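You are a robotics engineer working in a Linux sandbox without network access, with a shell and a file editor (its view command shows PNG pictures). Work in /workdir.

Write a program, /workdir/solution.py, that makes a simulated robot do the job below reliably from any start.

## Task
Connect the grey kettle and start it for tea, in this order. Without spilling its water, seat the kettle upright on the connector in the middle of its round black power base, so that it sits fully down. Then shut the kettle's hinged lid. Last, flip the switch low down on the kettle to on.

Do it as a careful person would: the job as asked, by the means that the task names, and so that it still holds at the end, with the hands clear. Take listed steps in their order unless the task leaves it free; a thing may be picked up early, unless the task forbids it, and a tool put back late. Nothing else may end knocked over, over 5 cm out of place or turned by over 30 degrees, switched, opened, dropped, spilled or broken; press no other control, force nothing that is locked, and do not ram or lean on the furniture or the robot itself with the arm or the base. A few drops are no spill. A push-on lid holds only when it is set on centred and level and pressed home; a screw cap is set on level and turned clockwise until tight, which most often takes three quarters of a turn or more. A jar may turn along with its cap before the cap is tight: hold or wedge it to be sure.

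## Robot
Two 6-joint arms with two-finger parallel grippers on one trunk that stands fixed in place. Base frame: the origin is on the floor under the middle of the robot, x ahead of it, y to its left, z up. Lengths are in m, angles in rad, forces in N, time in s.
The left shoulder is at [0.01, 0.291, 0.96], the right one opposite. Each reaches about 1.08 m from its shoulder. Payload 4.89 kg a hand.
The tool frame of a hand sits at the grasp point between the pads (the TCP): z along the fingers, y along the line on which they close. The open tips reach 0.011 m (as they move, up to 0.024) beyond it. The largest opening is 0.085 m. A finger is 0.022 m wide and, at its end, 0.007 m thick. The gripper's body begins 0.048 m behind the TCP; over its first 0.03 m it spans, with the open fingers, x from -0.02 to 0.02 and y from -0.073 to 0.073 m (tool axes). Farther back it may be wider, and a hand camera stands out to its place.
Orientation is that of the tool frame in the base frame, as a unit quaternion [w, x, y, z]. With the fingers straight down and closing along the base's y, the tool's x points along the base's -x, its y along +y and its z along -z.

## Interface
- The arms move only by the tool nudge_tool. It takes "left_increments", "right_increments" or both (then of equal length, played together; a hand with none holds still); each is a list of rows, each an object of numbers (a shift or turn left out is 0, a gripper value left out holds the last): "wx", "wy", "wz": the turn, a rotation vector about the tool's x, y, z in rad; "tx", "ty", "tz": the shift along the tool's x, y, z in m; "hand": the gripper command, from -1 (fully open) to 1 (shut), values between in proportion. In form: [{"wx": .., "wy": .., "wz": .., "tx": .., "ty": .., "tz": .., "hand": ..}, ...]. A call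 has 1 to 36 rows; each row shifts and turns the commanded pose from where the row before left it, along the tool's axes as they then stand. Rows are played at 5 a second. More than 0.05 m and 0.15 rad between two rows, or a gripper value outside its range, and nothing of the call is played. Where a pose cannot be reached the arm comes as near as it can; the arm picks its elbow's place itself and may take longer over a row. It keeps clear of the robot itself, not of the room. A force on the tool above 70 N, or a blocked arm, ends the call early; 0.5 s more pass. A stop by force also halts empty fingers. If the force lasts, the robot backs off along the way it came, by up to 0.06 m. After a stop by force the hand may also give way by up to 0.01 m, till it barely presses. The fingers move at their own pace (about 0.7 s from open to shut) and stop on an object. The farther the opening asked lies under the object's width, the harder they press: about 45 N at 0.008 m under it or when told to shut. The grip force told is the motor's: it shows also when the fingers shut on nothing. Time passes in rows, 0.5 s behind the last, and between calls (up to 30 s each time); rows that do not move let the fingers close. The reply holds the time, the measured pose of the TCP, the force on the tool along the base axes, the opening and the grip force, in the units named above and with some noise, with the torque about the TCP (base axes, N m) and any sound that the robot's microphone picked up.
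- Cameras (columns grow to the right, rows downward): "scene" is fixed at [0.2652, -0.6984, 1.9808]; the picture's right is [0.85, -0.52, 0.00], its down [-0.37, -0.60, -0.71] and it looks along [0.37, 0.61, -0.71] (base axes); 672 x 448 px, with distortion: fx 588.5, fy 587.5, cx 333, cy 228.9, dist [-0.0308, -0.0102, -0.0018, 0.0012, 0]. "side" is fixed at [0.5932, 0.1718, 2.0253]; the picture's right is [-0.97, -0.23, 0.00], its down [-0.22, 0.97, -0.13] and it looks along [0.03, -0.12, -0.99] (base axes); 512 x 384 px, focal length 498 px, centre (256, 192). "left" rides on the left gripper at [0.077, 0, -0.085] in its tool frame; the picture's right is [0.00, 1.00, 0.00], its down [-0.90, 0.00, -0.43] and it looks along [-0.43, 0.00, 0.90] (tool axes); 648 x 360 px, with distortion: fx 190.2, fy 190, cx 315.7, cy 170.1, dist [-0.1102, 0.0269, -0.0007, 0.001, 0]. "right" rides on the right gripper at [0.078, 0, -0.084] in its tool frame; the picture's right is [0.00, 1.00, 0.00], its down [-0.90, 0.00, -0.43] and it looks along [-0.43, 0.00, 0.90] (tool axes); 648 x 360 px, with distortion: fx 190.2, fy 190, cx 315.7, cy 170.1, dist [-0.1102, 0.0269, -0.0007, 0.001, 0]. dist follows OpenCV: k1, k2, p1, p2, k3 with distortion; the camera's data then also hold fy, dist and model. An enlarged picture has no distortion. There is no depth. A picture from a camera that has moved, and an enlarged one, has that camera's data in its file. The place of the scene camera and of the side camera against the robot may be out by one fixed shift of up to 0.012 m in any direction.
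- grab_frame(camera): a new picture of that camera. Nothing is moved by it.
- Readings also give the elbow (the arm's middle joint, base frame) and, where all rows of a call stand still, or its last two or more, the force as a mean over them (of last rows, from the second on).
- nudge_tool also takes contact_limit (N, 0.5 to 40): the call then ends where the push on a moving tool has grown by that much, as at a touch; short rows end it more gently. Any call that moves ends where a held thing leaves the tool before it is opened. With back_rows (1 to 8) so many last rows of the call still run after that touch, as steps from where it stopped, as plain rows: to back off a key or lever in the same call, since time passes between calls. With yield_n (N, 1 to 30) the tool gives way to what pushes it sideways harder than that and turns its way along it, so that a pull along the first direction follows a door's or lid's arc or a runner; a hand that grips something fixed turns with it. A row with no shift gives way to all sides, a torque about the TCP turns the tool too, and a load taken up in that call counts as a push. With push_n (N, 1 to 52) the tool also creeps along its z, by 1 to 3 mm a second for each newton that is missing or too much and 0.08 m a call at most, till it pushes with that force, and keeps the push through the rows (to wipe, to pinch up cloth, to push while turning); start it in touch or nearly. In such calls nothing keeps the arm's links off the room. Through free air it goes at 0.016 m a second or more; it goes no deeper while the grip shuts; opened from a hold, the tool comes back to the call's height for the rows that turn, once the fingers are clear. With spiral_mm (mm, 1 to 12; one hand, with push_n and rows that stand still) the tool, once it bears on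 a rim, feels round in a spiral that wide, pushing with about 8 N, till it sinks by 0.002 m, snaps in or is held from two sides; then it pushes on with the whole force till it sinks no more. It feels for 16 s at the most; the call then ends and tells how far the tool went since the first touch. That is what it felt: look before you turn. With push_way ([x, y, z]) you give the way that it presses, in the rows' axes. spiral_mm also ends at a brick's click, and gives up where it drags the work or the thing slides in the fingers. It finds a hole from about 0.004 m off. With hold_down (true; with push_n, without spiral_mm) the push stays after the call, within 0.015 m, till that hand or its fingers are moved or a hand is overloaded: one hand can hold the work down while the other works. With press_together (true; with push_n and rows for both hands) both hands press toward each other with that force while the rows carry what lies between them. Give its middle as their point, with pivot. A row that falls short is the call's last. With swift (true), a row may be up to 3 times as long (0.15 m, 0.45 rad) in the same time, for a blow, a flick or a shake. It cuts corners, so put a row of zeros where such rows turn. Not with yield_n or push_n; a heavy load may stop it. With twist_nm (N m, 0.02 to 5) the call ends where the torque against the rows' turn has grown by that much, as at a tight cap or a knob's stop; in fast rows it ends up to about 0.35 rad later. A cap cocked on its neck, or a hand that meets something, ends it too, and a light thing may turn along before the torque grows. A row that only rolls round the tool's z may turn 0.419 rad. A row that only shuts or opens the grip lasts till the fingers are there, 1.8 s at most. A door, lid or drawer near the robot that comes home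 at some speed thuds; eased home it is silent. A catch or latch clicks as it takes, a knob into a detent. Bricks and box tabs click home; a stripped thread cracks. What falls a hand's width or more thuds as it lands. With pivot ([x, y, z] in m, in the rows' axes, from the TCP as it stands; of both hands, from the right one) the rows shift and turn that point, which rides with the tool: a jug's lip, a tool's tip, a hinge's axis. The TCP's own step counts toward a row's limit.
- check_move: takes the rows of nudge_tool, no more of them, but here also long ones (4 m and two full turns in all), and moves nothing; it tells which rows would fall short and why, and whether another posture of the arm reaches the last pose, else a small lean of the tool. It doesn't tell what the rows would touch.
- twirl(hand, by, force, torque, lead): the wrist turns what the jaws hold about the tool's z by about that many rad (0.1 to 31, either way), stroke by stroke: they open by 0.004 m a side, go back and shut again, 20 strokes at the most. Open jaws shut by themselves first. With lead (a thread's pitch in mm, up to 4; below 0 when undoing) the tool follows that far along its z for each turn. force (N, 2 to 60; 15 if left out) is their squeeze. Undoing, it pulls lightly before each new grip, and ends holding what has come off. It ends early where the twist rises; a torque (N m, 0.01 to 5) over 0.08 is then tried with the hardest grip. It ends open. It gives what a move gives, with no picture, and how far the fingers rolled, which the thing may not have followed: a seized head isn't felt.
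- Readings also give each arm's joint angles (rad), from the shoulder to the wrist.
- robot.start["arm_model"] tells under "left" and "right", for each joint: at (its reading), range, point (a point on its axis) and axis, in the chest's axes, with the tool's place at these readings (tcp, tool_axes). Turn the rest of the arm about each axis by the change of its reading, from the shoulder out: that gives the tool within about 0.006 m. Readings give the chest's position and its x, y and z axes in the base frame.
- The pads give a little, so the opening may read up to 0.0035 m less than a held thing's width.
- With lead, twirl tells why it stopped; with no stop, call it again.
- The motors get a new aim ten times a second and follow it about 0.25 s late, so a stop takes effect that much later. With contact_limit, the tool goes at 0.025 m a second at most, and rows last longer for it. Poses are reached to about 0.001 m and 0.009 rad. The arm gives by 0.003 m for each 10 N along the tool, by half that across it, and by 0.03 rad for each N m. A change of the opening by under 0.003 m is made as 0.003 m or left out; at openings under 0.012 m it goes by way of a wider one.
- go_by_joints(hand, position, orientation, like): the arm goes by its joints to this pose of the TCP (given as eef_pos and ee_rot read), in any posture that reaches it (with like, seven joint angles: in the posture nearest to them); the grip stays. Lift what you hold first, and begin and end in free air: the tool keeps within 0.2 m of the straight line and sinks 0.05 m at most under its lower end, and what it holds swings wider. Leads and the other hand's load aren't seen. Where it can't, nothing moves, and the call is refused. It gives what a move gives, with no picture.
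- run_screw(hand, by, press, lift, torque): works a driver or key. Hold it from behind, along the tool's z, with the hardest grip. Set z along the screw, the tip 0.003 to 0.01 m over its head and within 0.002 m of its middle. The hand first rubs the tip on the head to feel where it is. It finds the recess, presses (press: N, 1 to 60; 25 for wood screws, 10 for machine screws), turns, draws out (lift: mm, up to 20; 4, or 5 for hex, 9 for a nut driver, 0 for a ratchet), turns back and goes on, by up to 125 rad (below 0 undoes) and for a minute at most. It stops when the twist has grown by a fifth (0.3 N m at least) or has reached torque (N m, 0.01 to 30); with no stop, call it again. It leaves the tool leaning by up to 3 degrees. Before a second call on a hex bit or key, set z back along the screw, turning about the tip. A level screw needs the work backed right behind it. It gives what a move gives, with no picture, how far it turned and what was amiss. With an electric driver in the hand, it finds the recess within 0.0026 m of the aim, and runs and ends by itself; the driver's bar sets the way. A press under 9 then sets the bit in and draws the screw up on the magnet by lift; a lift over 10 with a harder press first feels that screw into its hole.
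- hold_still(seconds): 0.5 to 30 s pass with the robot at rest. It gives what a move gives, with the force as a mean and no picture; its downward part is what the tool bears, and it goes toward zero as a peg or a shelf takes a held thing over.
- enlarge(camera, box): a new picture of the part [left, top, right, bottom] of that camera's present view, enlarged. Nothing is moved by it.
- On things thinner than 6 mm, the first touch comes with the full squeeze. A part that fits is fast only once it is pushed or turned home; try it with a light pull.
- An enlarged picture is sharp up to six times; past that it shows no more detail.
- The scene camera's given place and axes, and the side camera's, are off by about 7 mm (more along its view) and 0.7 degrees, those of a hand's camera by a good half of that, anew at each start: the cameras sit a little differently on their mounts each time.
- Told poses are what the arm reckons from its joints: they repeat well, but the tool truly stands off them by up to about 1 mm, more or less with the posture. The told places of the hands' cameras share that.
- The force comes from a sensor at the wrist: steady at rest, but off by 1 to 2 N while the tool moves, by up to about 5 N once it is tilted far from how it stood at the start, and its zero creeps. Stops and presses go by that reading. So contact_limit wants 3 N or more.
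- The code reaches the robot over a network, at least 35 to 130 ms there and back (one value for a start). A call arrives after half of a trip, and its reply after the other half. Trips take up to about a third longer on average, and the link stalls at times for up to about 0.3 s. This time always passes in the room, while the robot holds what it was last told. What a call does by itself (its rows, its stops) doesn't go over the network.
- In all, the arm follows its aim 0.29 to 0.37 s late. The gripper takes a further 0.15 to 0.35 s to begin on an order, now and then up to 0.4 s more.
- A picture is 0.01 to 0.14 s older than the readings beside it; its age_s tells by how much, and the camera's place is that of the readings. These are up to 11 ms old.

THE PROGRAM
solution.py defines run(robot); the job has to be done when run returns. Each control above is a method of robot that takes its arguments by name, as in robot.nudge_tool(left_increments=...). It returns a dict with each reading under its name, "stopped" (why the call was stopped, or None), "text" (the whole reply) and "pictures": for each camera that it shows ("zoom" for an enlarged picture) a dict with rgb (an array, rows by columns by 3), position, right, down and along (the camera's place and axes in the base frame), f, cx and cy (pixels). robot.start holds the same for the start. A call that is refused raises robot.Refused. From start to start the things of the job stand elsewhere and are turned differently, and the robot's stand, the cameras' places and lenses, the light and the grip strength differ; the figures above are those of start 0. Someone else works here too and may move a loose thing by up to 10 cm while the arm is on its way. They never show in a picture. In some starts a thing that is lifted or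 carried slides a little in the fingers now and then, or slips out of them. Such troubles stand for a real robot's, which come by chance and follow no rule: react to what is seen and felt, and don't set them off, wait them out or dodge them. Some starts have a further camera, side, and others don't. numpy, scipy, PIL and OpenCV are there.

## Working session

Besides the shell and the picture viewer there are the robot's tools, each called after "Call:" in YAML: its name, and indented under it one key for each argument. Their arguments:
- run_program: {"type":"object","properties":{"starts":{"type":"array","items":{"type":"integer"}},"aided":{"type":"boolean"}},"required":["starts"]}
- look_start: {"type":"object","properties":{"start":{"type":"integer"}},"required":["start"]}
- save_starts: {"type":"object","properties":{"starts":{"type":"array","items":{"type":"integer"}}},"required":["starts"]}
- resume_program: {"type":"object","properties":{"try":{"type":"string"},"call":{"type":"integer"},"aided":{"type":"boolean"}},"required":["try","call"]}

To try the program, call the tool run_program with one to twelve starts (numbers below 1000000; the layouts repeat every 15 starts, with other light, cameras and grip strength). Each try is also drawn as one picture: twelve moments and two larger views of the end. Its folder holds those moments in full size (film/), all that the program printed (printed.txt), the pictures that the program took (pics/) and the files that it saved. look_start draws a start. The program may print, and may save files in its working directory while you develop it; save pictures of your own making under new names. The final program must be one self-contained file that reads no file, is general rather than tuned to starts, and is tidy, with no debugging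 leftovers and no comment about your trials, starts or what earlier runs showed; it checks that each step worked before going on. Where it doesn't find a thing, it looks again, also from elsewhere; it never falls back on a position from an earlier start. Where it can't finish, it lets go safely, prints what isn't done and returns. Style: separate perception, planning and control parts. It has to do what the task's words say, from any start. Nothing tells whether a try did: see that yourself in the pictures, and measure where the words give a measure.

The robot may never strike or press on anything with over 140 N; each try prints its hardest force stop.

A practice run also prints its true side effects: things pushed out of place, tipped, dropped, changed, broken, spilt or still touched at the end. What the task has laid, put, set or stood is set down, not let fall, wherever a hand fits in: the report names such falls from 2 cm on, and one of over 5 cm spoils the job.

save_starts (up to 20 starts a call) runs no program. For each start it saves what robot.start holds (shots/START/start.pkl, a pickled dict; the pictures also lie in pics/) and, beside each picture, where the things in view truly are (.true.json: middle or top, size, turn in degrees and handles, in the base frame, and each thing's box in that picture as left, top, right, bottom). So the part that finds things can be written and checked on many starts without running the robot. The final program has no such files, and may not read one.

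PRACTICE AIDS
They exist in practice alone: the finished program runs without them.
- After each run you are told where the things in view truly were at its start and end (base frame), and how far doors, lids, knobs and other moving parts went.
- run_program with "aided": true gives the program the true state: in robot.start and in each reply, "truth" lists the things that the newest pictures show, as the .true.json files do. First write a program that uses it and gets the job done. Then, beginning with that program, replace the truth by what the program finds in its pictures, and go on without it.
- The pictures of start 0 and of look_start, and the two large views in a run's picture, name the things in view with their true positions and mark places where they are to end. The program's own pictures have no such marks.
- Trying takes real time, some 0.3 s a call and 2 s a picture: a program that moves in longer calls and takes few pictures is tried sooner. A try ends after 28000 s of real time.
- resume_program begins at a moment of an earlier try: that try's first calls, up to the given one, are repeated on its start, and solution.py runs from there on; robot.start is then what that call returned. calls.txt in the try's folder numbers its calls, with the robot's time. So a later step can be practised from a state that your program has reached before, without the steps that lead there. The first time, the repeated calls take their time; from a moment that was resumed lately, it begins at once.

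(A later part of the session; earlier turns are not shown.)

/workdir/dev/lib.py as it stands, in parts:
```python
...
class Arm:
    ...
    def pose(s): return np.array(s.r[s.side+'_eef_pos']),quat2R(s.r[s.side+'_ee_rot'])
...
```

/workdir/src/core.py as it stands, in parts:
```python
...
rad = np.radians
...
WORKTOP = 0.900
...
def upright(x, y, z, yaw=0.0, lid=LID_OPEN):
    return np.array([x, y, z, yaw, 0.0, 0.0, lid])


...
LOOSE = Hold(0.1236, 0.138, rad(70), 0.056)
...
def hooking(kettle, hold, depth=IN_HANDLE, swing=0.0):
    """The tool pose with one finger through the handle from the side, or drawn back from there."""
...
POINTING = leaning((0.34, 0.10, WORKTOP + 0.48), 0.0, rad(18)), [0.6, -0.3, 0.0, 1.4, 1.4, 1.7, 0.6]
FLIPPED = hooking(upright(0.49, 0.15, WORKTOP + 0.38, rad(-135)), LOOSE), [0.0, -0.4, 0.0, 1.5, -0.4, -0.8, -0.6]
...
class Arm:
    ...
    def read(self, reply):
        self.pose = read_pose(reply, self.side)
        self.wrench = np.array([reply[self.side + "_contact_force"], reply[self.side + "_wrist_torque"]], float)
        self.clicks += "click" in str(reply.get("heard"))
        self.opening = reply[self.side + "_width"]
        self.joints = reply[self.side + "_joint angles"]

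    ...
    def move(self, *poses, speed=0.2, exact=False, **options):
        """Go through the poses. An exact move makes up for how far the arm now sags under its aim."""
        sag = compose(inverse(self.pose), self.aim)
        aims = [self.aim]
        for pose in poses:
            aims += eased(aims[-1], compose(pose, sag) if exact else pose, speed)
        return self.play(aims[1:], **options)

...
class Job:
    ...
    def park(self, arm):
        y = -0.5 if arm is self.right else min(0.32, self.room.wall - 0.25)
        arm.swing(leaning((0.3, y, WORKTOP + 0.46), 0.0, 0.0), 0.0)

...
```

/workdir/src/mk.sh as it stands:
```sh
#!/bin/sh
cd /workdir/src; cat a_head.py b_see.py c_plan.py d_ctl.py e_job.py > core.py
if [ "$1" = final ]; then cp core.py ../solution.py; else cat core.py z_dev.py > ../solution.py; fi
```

```bash
cd /workdir/src; cat > x5.py <<'EOF'

def run(robot):
    job=Job(robot); arm=job.left; job.park(job.right)
    def go(pose,like):
        x,y,z,w=map(float,Rotation.from_matrix(pose[1]).as_quat())
        try: arm.read(robot.go_by_joints(hand='left',position=pose[0].tolist(),orientation=[w,x,y,z],like=like))
        except robot.Refused: return False
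        arm.aim=arm.pose; return True
    def F(dx,dy,dz,yaw,pitch):
        global FINGER_RISE
        FINGER_RISE=rad(pitch); return hooking(upright(0.49+dx,0.15+dy,WORKTOP+0.34+dz,rad(-135+yaw)),LOOSE)
    good=F(0,0,0,0,-6); out=[]
    arm.move(POINTING[0])
    for c in [(0,0,0,0,-6),(0,0,.04,0,-6),(0,0,-.04,0,-6),(0,0,0,0,3),(0,0,.04,0,3),(0,0,0,0,-15),(0,0,0,0,-25),(0,0,.04,0,-15),(0,0,.04,0,-25),(.04,0,0,0,-6),(-.04,0,0,0,-6),(0,.04,0,0,-6),(0,-.04,0,0,-6),(0,0,0,12,-6),(0,0,0,-12,-6),(.04,0,0,0,-15),(-.04,0,0,0,-15),(0,0,0,12,-15),(0,0,0,-12,-15)]:
        p=F(*c); a=go(p,FLIPPED[1]); fl=arm.joints[-2]<0
        if not a:
            assert go(good,FLIPPED[1]); arm.move(p)
        b=go(*POINTING)
        if not b: arm.move(good); assert go(*POINTING)
        out.append('%s:%d%d%s'%(c,a,b,'' if fl==a else '?'))
    print(' '.join(out).replace(', ',','))
EOF
cat core.py x5.py > ../solution.py
```

```text
(no output)
```

Call:
run_program:
  starts: [300,5]
  aided: true

```text
start 300: the program ran to its end; ended at 165 s after 42 calls; force stops 0; side effects: none; picture: runs/038_start300/film.png
truly, at the start (base frame, m): kettle middle [0.604, -0.012, 0.998], turned 163.0 degrees; kettle base middle [0.974, 0.189, 0.911], turned 50.0 degrees; kettle lid middle [0.583, -0.006, 1.156], turned to 82.0 degrees (shut 0.0, open 82.0); kettle switch middle [0.609, 0.087, 0.922], turned to 0.0 degrees (shut 0.0, open 14.0)
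truly, at the end (base frame, m): kettle middle [0.604, -0.012, 0.998], turned 163.0 degrees; kettle base middle [0.974, 0.189, 0.911], turned 50.0 degrees; kettle lid middle [0.583, -0.006, 1.156], turned to 82.0 degrees (shut 0.0, open 82.0); kettle switch middle [0.609, 0.087, 0.922], turned to 0.0 degrees (shut 0.0, open 14.0)
truly, parts that move: kettle lid turns from 0 (shut) to 82 (open) degrees: 82 at the start, 82 to 82 on the way, 82 at the end; kettle switch turns from 0 (shut) to 14 (open) degrees: 0 at the start, 0 to 0 on the way, 0 at the end
(0,0,0,0,-6):11 (0,0,0.04,0,-6):11 (0,0,-0.04,0,-6):11 (0,0,0,0,3):11 (0,0,0.04,0,3):01 (0,0,0,0,-15):11 (0,0,0,0,-25):11 (0,0,0.04,0,-15):11 (0,0,0.04,0,-25):11 (0.04,0,0,0,-6):11 (-0.04,0,0,0,-6):11 (0,0.04,0,0,-6):11 (0,-0.04,0,0,-6):11 (0,0,0,12,-6):11 (0,0,0,-12,-6):11 (0.04,0,0,0,-15):11 (-0.04,0,0,0,-15):11 (0,0,0,12,-15):11 (0,0,0,-12,-15):11

start 5: the program ran to its end; ended at 166 s after 44 calls; force stops 0; side effects: none; picture: runs/038_start5/film.png
truly, at the start (base frame, m): kettle middle [0.438, 0.077, 0.998], turned 120.0 degrees; kettle base middle [0.87, 0.305, 0.911], turned -180.0 degrees; kettle lid middle [0.427, 0.096, 1.156], turned to 82.0 degrees (shut 0.0, open 82.0); kettle switch middle [0.51, 0.147, 0.922], turned to 0.0 degrees (shut 0.0, open 14.0)
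truly, at the end (base frame, m): kettle middle [0.438, 0.077, 0.998], turned 120.0 degrees; kettle base middle [0.87, 0.305, 0.911], turned -180.0 degrees; kettle lid middle [0.427, 0.096, 1.156], turned to 82.0 degrees (shut 0.0, open 82.0); kettle switch middle [0.51, 0.147, 0.922], turned to 0.0 degrees (shut 0.0, open 14.0)
truly, parts that move: kettle lid turns from 0 (shut) to 82 (open) degrees: 82 at the start, 82 to 82 on the way, 82 at the end; kettle switch turns from 0 (shut) to 14 (open) degrees: 0 at the start, 0 to 0 on the way, 0 at the end
(0,0,0,0,-6):11 (0,0,0.04,0,-6):11 (0,0,-0.04,0,-6):11 (0,0,0,0,3):01 (0,0,0.04,0,3):01 (0,0,0,0,-15):11 (0,0,0,0,-25):11 (0,0,0.04,0,-15):11 (0,0,0.04,0,-25):11 (0.04,0,0,0,-6):11 (-0.04,0,0,0,-6):11 (0,0.04,0,0,-6):11 (0,-0.04,0,0,-6):11 (0,0,0,12,-6):11 (0,0,0,-12,-6):11 (0.04,0,0,0,-15):11 (-0.04,0,0,0,-15):11 (0,0,0,12,-15):11 (0,0,0,-12,-15):11
```

```bash
cd /workdir; ls; wc -l src/*; cat mk.sh; cat src/z_dev.py
```

```text
bak1
bak2
bak3
dev
final_v1.py
lg.sh
mont.py
pics
runs
shots
solution.py
src
start0
summ.py
th.sh
view
   118 src/a_head.py
   387 src/b_see.py
   213 src/c_plan.py
  1344 src/core.py
   145 src/d_ctl.py
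    13 src/dv.py
    21 src/dz.py
   481 src/e_job.py
     5 src/ed.py
     3 src/mk.sh
    15 src/t_cord.py
    18 src/t_cord2.py
    16 src/t_elbow.py
    19 src/t_fa.py
    13 src/t_fb.py
    11 src/t_h2.py
    43 src/t_hand.py
    26 src/t_hk.py
    16 src/t_plan.py
    34 src/t_re.py
     3 src/t_show.py
    38 src/t_sway.py
    10 src/t_v.py
    13 src/t_var.py
    39 src/t_w.py
    37 src/t_w2.py
    20 src/t_w3.py
    16 src/x1.py
    16 src/x2.py
    42 src/x3.py
    53 src/x4.py
    21 src/x5.py
    32 src/x_head.py
    10 src/x_tk.py
    91 src/z_dev.py
  3382 total


# ---- dev wrapper
import pickle, time
_run = run
SLIGHT_SWIVEL = rad(24)
TEST = set()
def run(robot):
    TT = {}; DATA = []; clock = [0.0]
    def tk():
        if 'kettle' not in TT: return None
        A=[[0.0315,0,0.098],[0.1248,0,0.113]];B=[TT['kettle']['centre'],TT['kettle']['handles'][0]]
        if 'kettle lid' in TT: A.append([0.0615,0,0.199]);B.append(TT['kettle lid']['pivot'])
        if 'kettle switch' in TT: A.append([0.036,-0.0624,0.022]);B.append(TT['kettle switch']['pivot'])
        A=np.array(A);B=np.array(B)
        R=yawed(rad(TT['kettle']['yaw'])) if len(A)<3 else Rotation.align_vectors(B-B.mean(0),A-A.mean(0))[0].as_matrix()
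        return state_of((B.mean(0)-R@A.mean(0),R),rad(TT.get('kettle lid',{}).get('now',82)))
    def fs(s): return 'None' if s is None else '[%.1f %.1f %.1f|%.1f %.1f %.1f|%.1f]'%(*(s[:3]*1e3),*np.degrees([wrap(s[3]),*s[4:]]))
    def err(s): 
        t=tk(); return '' if s is None or t is None else ' err'+fs(s-t)
    log=open('log.txt','w')
    def P(*a): print('%5.1f'%clock[0],*a,file=log,flush=True)
    class R:
        Refused=robot.Refused; start=robot.start
        def __getattr__(s,n):
            def f(**k):
                r=getattr(robot,n)(**k); clock[0]=r.get('t',clock[0])
                new={t['name']:t for t in r.get('truth',[])}
                if 'kettle' in new: TT.pop('kettle lid',0); TT.pop('kettle switch',0)
                TT.update(new)
                if r.get('stopped'): P('   stop:',r['stopped'][:100],'F',r.get('left_contact_force'))
                for l in r['text'].split('\n'):
                    if any(w in l for w in('sound','short','heard','click','thud')): P('   text:',l[:160])
                return r
            return f
    G=globals(); JOB=[]
    def LOAD():
        j=JOB[0]; return ' w%.1f F%s tw%.1f o%.1f'%(j.weight(),j.left.load()[0].round(1),np.degrees(wrap(j.hanging()[YAW]-hooked_yaw(j.left.pose))),j.left.opening*1e3)+' b%s'%(np.round(np.array(TT.get('kettle base',{}).get('centre',[0,0])[:2])*1e3).astype(int))
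    _look=Eye.look
    def look(s,*a,**k):
        v=_look(s,*a,**k); DATA.append(dict(pic=dict(rgb=v.rgb.astype(np.uint8),position=v.told_origin,right=v.told_axes[0],down=v.told_axes[1],along=v.told_axes[2],f=v.f,cx=v.centre[0],cy=v.centre[1]),tool=v.tool,side=s.arm.side,left=JOB[0].left.pose,opening=s.arm.opening,mount=s.mount,truth=tk(),tag=stack[-1],t=clock[0],expect=a[1] if a else None,base=TT.get('kettle base',{}).get('centre'))); v.n=len(DATA)-1; return v
    Eye.look=look; stack=['']; depth=[0]
    def wrapf(n,show):
        f=G[n]
        def g(*a,**k):
            depth[0]+=1; r=f(*a,**k); depth[0]-=1
            if not depth[0]: P('  ',n,show(r,a))
            return r
        G[n]=g
    kq=lambda r,a:fs(r[0])+' q%.2f'%r[1]+err(r[0])+' #%d'%(len(DATA)-1)
    bq=lambda r,a:'%s q%.2f err %s'%((r[0][:2]*1e3).round(1),r[1],((r[0][:2]-TT['kettle base']['centre'][:2])*1e3).round(1) if 'kettle base' in TT else '')
    def HL(r):
        j=JOB[0]; h=compose(inverse(j.left.pose),pose_of(r[0])); z=lambda p:compose(h,(np.array(p),np.eye(3)))[0][2]*1e3
        return fs(r[0])+' q%.2f'%r[1]+' tw%.1f bz%.0f mz%.0f w%.1f Fz%.0f o%.1f'%(np.degrees(wrap(r[0][YAW]-hooked_yaw(j.left.pose))),z(BEND),z([0.125,0,0.12]),j.weight(),j.left.load()[0][2],j.left.opening*1e3)+' b%s'%(np.round(np.array(TT.get('kettle base',{}).get('centre',[0,0])[:2])*1e3).astype(int))+err(r[0])
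    wrapf('search_kettle',kq); wrapf('track_kettle',kq); wrapf('track_hanging',lambda r,a:HL(r)); wrapf('search_base',bq); wrapf('fit',lambda r,a:bq(r,a) if a[0] is BASE else kq(r,a))
    wrapf('calibrate',lambda r,a:'%s n%d'%((r[0]*1e3).round(1),r[1])); wrapf('measure_room',lambda r,a:np.round(r,3) if r else r); wrapf('measure_lane',lambda r,a:np.round(r,3))
    wrapf('beside_dish',lambda r,a:fs(r)); wrapf('plan_turn',lambda r,a:r and np.degrees(r).round()); wrapf('lamp_is_lit',lambda r,a:r)
    for n in [n for n in vars(Job) if not n.startswith('_') and n not in('hanging','carry_to','views_from','weight','swivel','route_to_base')]:
        def mk(n,f):
            def g(s,*a,**k):
                stack.append(n); JOB[:]=[s]
                if n not in('watch','check_hold','check_kettle','still_there','sink','set_down','carry_along','seat_kettle','pinch','park','turn_kettle'): P(n)
                try: r=f(s,*a,**k)
                except Setback as e: P('   !!',n,e); raise
                finally: stack.pop()
                if n=='let_go': P('   left at',fs(tk()))
                if n=='pinch': P('   width',a[0].opening)
                return r
            return g
        setattr(Job,n,mk(n,getattr(Job,n)))
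    if 'base' in TEST:
        fb=Job.find_base
        def fb2(s):
            fb(s)
            if 'base' in TEST: TEST.remove('base'); s.base=s.base+np.r_[-0.06,0.02,np.zeros(5)]
        Job.find_base=fb2
    if 'right' in TEST:
        pt=G['plan_turn']; G['plan_turn']=lambda k,g,r: pt(k,g,r) if r.side<0 or JOB[0].__dict__.get('rt') else None
        tk0=Job.turn_kettle
        def tk1(s):
            try: tk0(s)
            finally: s.rt=True
        Job.turn_kettle=tk1
    if 'lost' in TEST:
        sl=Job.shut_lid
        def sl2(s,f):
            if 'lost' in TEST: TEST.remove('lost'); s.kettle=None
            return sl(s,f)
        Job.shut_lid=sl2
    try: _run(R())
    finally: pickle.dump(DATA,open('data.pkl','wb'))cat: mk.sh: No such file or directory
```

```bash
cd /workdir; cat src/a_head.py src/c_plan.py
```

```text
"""Seat the kettle on its power base, shut its lid and switch it on.

The left hand's camera calibrates itself on the worktop's grain and then finds the kettle and the
base by fitting their outlines. The kettle is turned where it stands till its handle suits the arm.
It is carried with one finger hooked through the handle and the other braced outside it, so that it
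hangs upright, while both hands' cameras watch how it sits there. Shut fingertips then work the lid
and the switch. Every step is checked by sight, force or sound and is repeated if it did not work.

A pose is a pair (position, 3 x 3 axes) in the robot's base frame. The kettle's own frame has its
origin under the middle of its foot, x toward the handle and z up.
"""
import itertools
from collections import namedtuple

import cv2
import numpy as np
from scipy.ndimage import map_coordinates
from scipy.optimize import least_squares
from scipy.spatial.transform import Rotation

rad = np.radians
UP = np.array([0.0, 0.0, 1.0])

WORKTOP = 0.900
BASE_RADIUS, BASE_HEIGHT = 0.0895, 0.023
SEAT = WORKTOP + 0.016  # the floor of the base's dish
FOOT_RADIUS = 0.074
HINGE = np.array([0.0615, 0.0, 0.199])
BEND = np.array([0.108, 0.0, 0.163])  # inside the handle's top corner, where it hangs on a finger
SWIVEL_AXIS = np.array([0.34, 0.0, 0.94])  # from where the outer finger braces the handle to its bend
BALANCE_POINT = np.array([0.012, 0.0, 0.085])
KNOB = np.array([-0.074, 0.0, 0.026])  # its top, from the hinge of the shut lid
LID_OPEN = rad(82)
SWITCH_BEARING = rad(-60)
FULL_OPENING = 0.0852

# A thing's state is an array of these; the base uses the first three.
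X, Y, Z, YAW, TILT_X, TILT_Y, LID = range(7)
STANDING = (X, Y, YAW)
FLOATING = (X, Y, Z, YAW, TILT_X, TILT_Y)


def rotation(vector):
    return cv2.Rodrigues(np.asarray(vector, float))[0]


def rotation_vector(matrix):
    return Rotation.from_matrix(matrix).as_rotvec()


def yawed(angle):
    return rotation(angle * UP)


def unit(angle):
    return np.array([np.cos(angle), np.sin(angle), 0.0])


def wrap(angle):
    return (angle + np.pi) % (2 * np.pi) - np.pi


def compose(outer, inner):
    return outer[0] + outer[1] @ inner[0], outer[1] @ inner[1]


def inverse(pose):
    return -pose[1].T @ pose[0], pose[1].T


def shifted(pose, shift):
    return pose[0] + shift, pose[1]


def upright(x, y, z, yaw=0.0, lid=LID_OPEN):
    return np.array([x, y, z, yaw, 0.0, 0.0, lid])


def at_height(state, z):
    return upright(state[X], state[Y], z, state[YAW])


def pose_of(state):
    return state[:3].copy(), rotation([state[TILT_X], state[TILT_Y], 0]) @ yawed(state[YAW])


def state_of(pose, lid):
    yaw = np.arctan2(pose[1][1, 0], pose[1][0, 0])
    return np.r_[pose[0], yaw, rotation_vector(pose[1] @ yawed(-yaw))[:2], lid]


def tilt_of(state):
    return np.hypot(state[TILT_X], state[TILT_Y])


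def apart(a, b):
    return np.hypot(a[X] - b[X], a[Y] - b[Y])


def on_kettle(state, point):
    foot, axes = pose_of(state)
    return foot + axes @ point


def slid(state, swivel, nod):
    """The kettle after it has swivelled between the fingers and nodded about the one in its handle."""
    turn = rotation(swivel * SWIVEL_AXIS + [0.0, nod, 0.0])
    return state_of(compose(pose_of(state), (BEND - turn @ BEND, turn)), state[LID])


def knob_top(state):
    return on_kettle(state, HINGE + rotation([0, state[LID], 0]) @ KNOB)


def paddle_top(state):
    return on_kettle(state, 0.113 * unit(SWITCH_BEARING) + 0.026 * UP)


# ------------------------------------------------------------------------------------------------
# Planning
# ------------------------------------------------------------------------------------------------

UPPER_ARM, FOREARM = 0.425, 0.392
WRIST_BEHIND_TCP, WRIST_LINK, WRIST_ASIDE = 0.242, 0.100, 0.134
ARM_REACH, ROLL_RANGE = 0.805, rad(171)
FINGERTIP = np.array([0.011, 0.0, 0.0235])  # the edge of the shut tips that leads when they lean
RIM = WORKTOP + BASE_HEIGHT
LOW_CARRY, HIGH_CARRY, SKIMMING = WORKTOP + 0.022, RIM + 0.017, RIM + 0.006  # heights of the kettle's foot
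TRAVEL_HEIGHT = WORKTOP + 0.43

# How the fingers sit in the handle: the TCP's place in the kettle's x and z, the roll and the opening.
Hold = namedtuple("Hold", "out height roll opening")
LOOSE = Hold(0.1236, 0.138, rad(70), 0.056)
SNUG = Hold(0.1212, 0.1362, rad(53), 0.050)
FINGER_RISE = rad(3)  # so that a sliding handle moves away from the fingertip
IN_HANDLE, BEFORE_HANDLE, SIGHTING = 0.012, -0.042, -0.106  # how deep the TCP is past the handle's plane


def leaning(position, heading, tilt, roll=0.0):
    """The tool pose that leans by tilt from straight down, pointing toward heading."""
    axes = yawed(heading) @ rotation([0, -tilt, 0]) @ np.diag([-1.0, 1.0, -1.0]) @ yawed(roll)
    return np.array(position, float), axes


def touching(point, heading, tilt):
    """The tool pose that has its shut fingertips at the point."""
    return compose(leaning(point, heading, tilt), (-FINGERTIP, np.eye(3)))


def hooking(kettle, hold, depth=IN_HANDLE, swing=0.0):
    """The tool pose with one finger through the handle from the side, or drawn back from there."""
    x = np.array([np.cos(hold.roll), 0.0, np.sin(hold.roll)])
    z = np.array([0.0, 1.0, 0.0])
    axes = rotation([FINGER_RISE, 0, 0]) @ np.c_[x, np.cross(z, x), z]
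    position = np.array([hold.out, 0.0, hold.height]) + depth * axes[:, 2]
    return compose(pose_of(kettle), (position, yawed(swing) @ axes))


def hooked_yaw(tool):
    """The yaw of a kettle that hangs square on the finger."""
    return np.arctan2(tool[1][Y, 2], tool[1][X, 2]) - np.pi / 2


def carrying(state, held):
    """The tool pose that has the held kettle's foot at the state's place.

    The hand is headed for the state's yaw, however the kettle has swivelled. It levels the kettle
    only by rolling about the finger: any other tilt would just make it swivel on."""
    axes = hooking(state, SNUG)[1]
    axes = axes @ yawed(np.cross(axes @ held[1][:, 2], UP) @ axes[:, 2])
    return state[:3] - axes @ held[0], axes


def way_in(kettle):
    """From high up to where the fingers point at the handle and the camera sees it."""
    position, axes = hooking(kettle, LOOSE, SIGHTING)
    return [(np.r_[position[:2], TRAVEL_HEIGHT + 0.04], axes), (position, axes)]


def way_out(kettle):
    """From the loose hold out of the handle and back toward the robot, with the wrist swung in."""
    clear = hooking(kettle, LOOSE, BEFORE_HANDLE, swing=rad(12))
    beside = shifted(clear, [-0.08, -0.025, 0.04])
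    above = np.array([min(beside[0][X], 0.7), beside[0][Y], TRAVEL_HEIGHT])
    return [clear, beside, (above, clear[1])]


def pickup_yaw(y):
    """The kettle's yaw at which the hooking wrist stays between the robot's shoulder and its mast."""
    yaws = rad(np.arange(-155, -99))
    wrist = y + SNUG.out * np.sin(yaws) - (WRIST_BEHIND_TCP + 0.1) * np.cos(yaws)
    return yaws[np.argmin(np.abs(wrist - 0.135))]


def in_lane(x, y, lane):
    """The kettle's state there whose yaw leaves most room to the handle and to the wrist, and the handle's room."""
    yaws = rad(np.arange(-152, -123))
    handle_room = y + 0.128 * np.sin(yaws) - 0.012 - lane.right
    wrist_room = lane.left - (y + SNUG.out * np.sin(yaws) - WRIST_BEHIND_TCP * np.cos(yaws) + 0.065)
    best = np.argmax(np.minimum(np.maximum(handle_room, 0.01), wrist_room) + 0.1 * handle_room)
    return upright(x, y, SEAT, yaws[best]), handle_room[best]


def beside_dish(base, lane, margin):
    """Where the foot can come down right of the base's middle, to skim back and push the cord off the dish."""
    states = [in_lane(base[X], base[Y] - aside, lane) for aside in np.arange(0.04, 0.0, -0.004)]
    return next((state for state, room in states if room > margin), states[-1][0])


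def parking_place(kettle, room):
    """The nearest state in which the kettle can be turned freely and then hooked."""
    x = np.clip(kettle[X], max(room.front + 0.10, 0.485), max(room.front + 0.15, 0.485))
    y = np.clip(kettle[Y], -0.06, room.wall - 0.42)
    return upright(x, y, WORKTOP, pickup_yaw(y), kettle[LID])


def carry_route(start, goal, room):
    """The kettle's states along the free front strip and up the lane. It rises only near the base."""
    strip = min(start[X], room.front + 0.145)
    corner_yaw = pickup_yaw(goal[Y] - 0.085)

    def state(x, y, yaw):
        return upright(x, y, np.interp(goal[X] - x, (0.21, 0.31), (HIGH_CARRY, LOW_CARRY)), yaw)

    def steps(first, last):
        return np.linspace(first, last, int(abs(last - first) / 0.13) + 2)

    across = steps(start[Y], goal[Y])
    turning = (strip, min(strip + 0.15, goal[X]))
    return ([state(strip, y, yaw) for y, yaw in zip(across, np.linspace(start[YAW], corner_yaw, len(across)))]
            + [state(x, goal[Y], np.interp(x, turning, (corner_yaw, goal[YAW]))) for x in steps(strip, goal[X])[1:]])


def pinching(axis, heading, height=0.0, out=0.0):
    """The tool pose that pinches the handle's top corner from above, pointing toward the axis."""
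    position = np.array([axis[X], axis[Y], WORKTOP + 0.172 + height]) - (0.118 + out) * unit(heading)
    return leaning(position, heading, rad(18))


class Reach:
    """Which poses an arm can take without stretching out or meeting the wall."""

    def __init__(self, shoulder, room):
        self.shoulder, self.room = shoulder, room
        self.side = np.sign(shoulder[Y])

    def bearing(self, pose):
        """The direction of the arm's upright plane."""
        wrist = pose[0] - WRIST_BEHIND_TCP * pose[1][:, 2] - self.shoulder
        aside = WRIST_ASIDE / max(np.hypot(wrist[X], wrist[Y]), WRIST_ASIDE)
        return np.arctan2(wrist[Y], wrist[X]) + self.side * np.arcsin(aside)

    def allows(self, pose, flipped=False):
        forward, normal = unit(self.bearing(pose)), unit(self.bearing(pose) + np.pi / 2)
        link = np.cross(pose[1][:, 2], normal) * (1 if flipped else -1)
        forearm_end = (pose[0] - WRIST_BEHIND_TCP * pose[1][:, 2] + WRIST_LINK * link / np.linalg.norm(link)
                       + self.side * WRIST_ASIDE * normal) - self.shoulder
        span = np.linalg.norm(forearm_end)
        if span > ARM_REACH:
            return False
        rise = (np.arctan2(forearm_end[Z], forearm_end @ forward)
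                + np.arccos(min(1.0, (UPPER_ARM ** 2 + span ** 2 - FOREARM ** 2) / (2 * UPPER_ARM * span))))
        elbow = UPPER_ARM * np.cos(rise) * forward
        return self.shoulder[Y] + max(forearm_end[Y], elbow[Y]) < self.room.wall - 0.07

    def can_hook(self, kettle):
        parked = parking_place(kettle, self.room)
        off, askew = apart(kettle, parked), wrap(kettle[YAW] - parked[YAW])
        if off < 0.008 and abs(askew) < rad(4):
            return True
        return (off < 0.03 and -rad(18) < askew < rad(10)
                and all(self.allows(pose, flipped=True) for pose in way_in(kettle)))

    def least_tilt(self, pose_at, tilt):
        """The least tilt, from the given one up, at which pose_at(tilt) is in reach."""
        tilts = tilt + rad(np.arange(0, 21, 2))
        return next((tilt for tilt in tilts if self.allows(pose_at(tilt))), tilts[-1])

    def facing(self, target, tilt, distance):
        """The tool pose whose camera sees the target from the front, clear of the fingers."""
        def pose_at(tilt):
            return compose(leaning(target, 0.0, tilt), (np.array([-0.03, 0.0, 0.085 - distance]), np.eye(3)))

        return pose_at(self.least_tilt(pose_at, tilt))

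    def switching(self, kettle):
        """The poses over and at the switch: steep and from the right, so that the forearm clears the toaster."""
        heading = max(wrap(kettle[YAW] + SWITCH_BEARING + np.pi) + rad(20), rad(-8))
        above = paddle_top(kettle) + [-0.06, 0.0, 0.18]
        tilt = self.least_tilt(lambda tilt: touching(above, heading, tilt), rad(20))
        return touching(above, heading, tilt), touching(paddle_top(kettle), heading, tilt)


# The tool's heading where it comes down beside the lid, where it grips and where it lets go.
Turn = namedtuple("Turn", "descent start end")
HIGH_HOVER, LOW_HOVER, HOVER_OUT = 0.18, 0.06, 0.012
CLEAR_OF_HANDLE = 0.056  # the fingers' opening before and after the pinch


def turn_stroke(kettle, goal, turn):
    """The tool's poses while it turns the kettle and, early in the stroke, slides it to the goal."""
    count = int(max(abs(turn.end - turn.start) / rad(5), apart(kettle, goal) / 0.004)) + 4
    shares = np.linspace(0, 1, count)
    slides = np.minimum(1, shares * max(1, abs(turn.end - turn.start) / rad(60)))
    return [pinching(kettle + slide * (goal - kettle), turn.start + share * (turn.end - turn.start))
            for share, slide in zip(shares, slides)]


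def orbit(kettle, turn):
    """The tool's poses low round the lid, from where it came down to over the handle."""
    headings = np.linspace(turn.descent, turn.start, int(abs(turn.descent - turn.start) / rad(15)) + 2)
    return [pinching(kettle, heading, LOW_HOVER, HOVER_OUT) for heading in headings]


def plan_turn(kettle, goal, reach):
    """A turn to the goal within the arm's reach and its roll joint's range, or None."""
    end = wrap(goal[YAW] + np.pi)
    nearest = end + wrap(kettle[YAW] + np.pi - end)
    for heading in (nearest, nearest - 2 * np.pi * np.sign(nearest - end)):
        bearing = reach.bearing(pinching(kettle, heading))
        start = np.clip(heading, bearing - ROLL_RANGE, bearing + ROLL_RANGE)
        if abs(start - heading) > rad(10):
            continue
        for descent in start + np.sign(end - start) * rad(np.arange(0, 121, 15)):
            turn = Turn(descent, start, end)
            hover = pinching(kettle, descent, HIGH_HOVER, HOVER_OUT)
            if all(map(reach.allows, [hover] + orbit(kettle, turn) + turn_stroke(kettle, goal, turn))):
                return turn
    return None
```

```bash
cd /workdir; cat src/d_ctl.py
```

```text
# ------------------------------------------------------------------------------------------------
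# Control
# ------------------------------------------------------------------------------------------------

ROW_TIME, MAX_ROWS, ROW_KEYS = 0.2, 36, ("tx", "ty", "tz", "wx", "wy", "wz")
GIVE_PER_NEWTON, GIVE_PER_NEWTON_METRE = 0.00017, 0.028
WIDE_BOX = [170, 5, 462, 240]

# The wrist works pointing down, or flipped so that the tool lies level under the forearm.
# It changes between the two high up, near the robot: (pose, joint angles near that posture).
POINTING = leaning((0.34, 0.10, WORKTOP + 0.48), 0.0, rad(18)), [0.6, -0.3, 0.0, 1.4, 1.4, 1.7, 0.6]
FLIPPED = hooking(upright(0.49, 0.15, WORKTOP + 0.38, rad(-135)), LOOSE), [0.0, -0.4, 0.0, 1.5, -0.4, -0.8, -0.6]


def read_pose(reply, side):
    w, x, y, z = reply[side + "_ee_rot"]
    return np.array(reply[side + "_eef_pos"], float), Rotation.from_quat([x, y, z, w]).as_matrix()


def eased(start, end, speed):
    """Poses from start to end, one for each row, that set off and arrive softly."""
    shift, turn = end[0] - start[0], rotation_vector(start[1].T @ end[1])
    count = int(max(np.linalg.norm(shift) / speed, np.linalg.norm(turn) / min(0.7, 10 * speed)) / ROW_TIME) + 3
    pace = np.minimum(np.minimum(np.arange(1, count + 1), np.arange(count, 0, -1)), 3)
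    return [(start[0] + share * shift, start[1] @ rotation(share * turn)) for share in np.cumsum(pace) / pace.sum()]


class Arm:
    """One arm: its last readings, and the pose that its rows have commanded so far (aim)."""

    def __init__(self, robot, side):
        self.robot, self.side, self.flipped = robot, side, False
        self.clicks = 0
        self.unloaded = None  # round a carry: the empty hand's force and torque, in the tool's axes
        start = robot.start
        first_joint = np.array(start["arm_model"][side]["point"][0])
        self.shoulder = np.array(start["chest position"]) + first_joint @ np.array(start["chest axes"])
        self.read(start)
        self.aim = self.pose

    def read(self, reply):
        self.pose = read_pose(reply, self.side)
        self.wrench = np.array([reply[self.side + "_contact_force"], reply[self.side + "_wrist_torque"]], float)
        self.clicks += "click" in str(reply.get("heard"))
        self.opening = reply[self.side + "_width"]
        self.joints = reply[self.side + "_joint angles"]

    def tare(self):
        self.rest(1.0)
        self.unloaded = self.wrench @ self.pose[1]

    def load(self):
        """The force and the torque that have come onto the hand since it was tared."""
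        return np.zeros((2, 3)) if self.unloaded is None else self.wrench - self.unloaded @ self.pose[1].T

    def forget_aim(self):
        """A stop makes the pose of that moment the commanded one, and a load sags the arm from there."""
        force, torque = self.load()
        self.aim = self.pose[0] - GIVE_PER_NEWTON * force, rotation(-GIVE_PER_NEWTON_METRE * torque) @ self.pose[1]

    def play(self, aims, opening=None, touch=None):
        """Command the poses, one a row. Returns whether the arm got to the last."""
        options = {} if touch is None else {"contact_limit": touch}
        for first in range(0, len(aims), MAX_ROWS):
            rows = []
            for aim in aims[first:first + MAX_ROWS]:
                shift, turn = compose(inverse(self.aim), aim)
                rows.append(dict(zip(ROW_KEYS, map(float, np.r_[shift, rotation_vector(turn)]))))
                self.aim = aim
            if opening is not None:
                rows[0]["hand"] = float(1 - 2 * opening / FULL_OPENING)
            reply = self.robot.nudge_tool(**{self.side + "_increments": rows}, **options)
            self.read(reply)
            if reply["stopped"] or np.linalg.norm(self.aim[0] - self.pose[0]) > 0.015:
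                self.forget_aim()
                return False
        return True

    def move(self, *poses, speed=0.2, exact=False, **options):
        """Go through the poses. An exact move makes up for how far the arm now sags under its aim."""
        sag = compose(inverse(self.pose), self.aim)
        aims = [self.aim]
        for pose in poses:
            aims += eased(aims[-1], compose(pose, sag) if exact else pose, speed)
        return self.play(aims[1:], **options)

    def withdraw(self, *poses):
        """Leave by way of the poses, going on after a stop."""
        for pose in poses:
            any(self.move(pose, speed=0.12) for _ in range(3))

    def grip(self, opening):
        self.play([self.aim], opening=opening)

    def rest(self, seconds=0.5):
        self.read(self.robot.hold_still(seconds=seconds))

    def swing(self, pose, heading):
        """Go to a downward pose, rolling the way that keeps the last joint within its range."""
        now = np.sign(self.shoulder[Y]) * (self.joints[-1] - self.joints[0])
        shares = np.linspace(0, 1, int(abs(heading - now) / rad(100)) + 2)[1:-1]
        between = [leaning(self.pose[0] + s * (pose[0] - self.pose[0]), now + s * (heading - now), 0.0) for s in shares]
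        return self.move(*between, pose)

    def set_wrist(self, flipped):
        """From high up, change between the wrist's two postures."""
        if flipped == self.flipped:
            return
        self.move((FLIPPED if self.flipped else POINTING)[0])
        (position, axes), like = FLIPPED if flipped else POINTING
        x, y, z, w = map(float, Rotation.from_matrix(axes).as_quat())
        reply = self.robot.go_by_joints(hand=self.side, position=position.tolist(), orientation=[w, x, y, z], like=like)
        self.read(reply)
        self.aim, self.flipped = self.pose, self.joints[-2] < 0


class Eye:
    """The camera on an arm."""

    def __init__(self, robot, arm):
        self.robot, self.arm, self.mount = robot, arm, np.zeros(6)
        self.lens = robot.start["pictures"][arm.side]
        axes = np.array([self.lens[name] for name in ("right", "down", "along")]).T
        self.in_tool = compose(inverse(arm.pose), (np.array(self.lens["position"]), axes))

    def box_round(self, points):
        origin, axes = compose(self.arm.pose, self.in_tool)
        local = (points - origin) @ axes
        slopes = np.clip(local[:, :2] / np.maximum(local[:, 2:], 0.01), -1.4, 1.4)
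        k1, k2 = self.lens["dist"][:2] if "dist" in self.lens else (0.0, 0.0)
        square = (slopes ** 2).sum(axis=1, keepdims=True)
        pixels = self.lens["f"] * slopes * (1 + k1 * square + k2 * square ** 2) + [self.lens["cx"], self.lens["cy"]]
        limit = [self.lens["rgb"].shape[1], WIDE_BOX[3]]
        low = np.clip(pixels.min(axis=0) - 14, 0, np.subtract(limit, 60))
        high = np.clip(pixels.max(axis=0) + 14, low + 60, limit)
        return [int(value) for value in np.r_[low, high]]

    def look(self, model=None, state=None):
        """A view of all that the fingers leave free, or one enlarged round a thing."""
        self.arm.rest()
        box = WIDE_BOX if model is None else self.box_round(np.vstack(model.pieces(state)))
        picture = self.robot.enlarge(camera=self.arm.side, box=box)["pictures"]["zoom"]
        return View(picture, self.arm.pose, self.arm.opening, self.mount)
```

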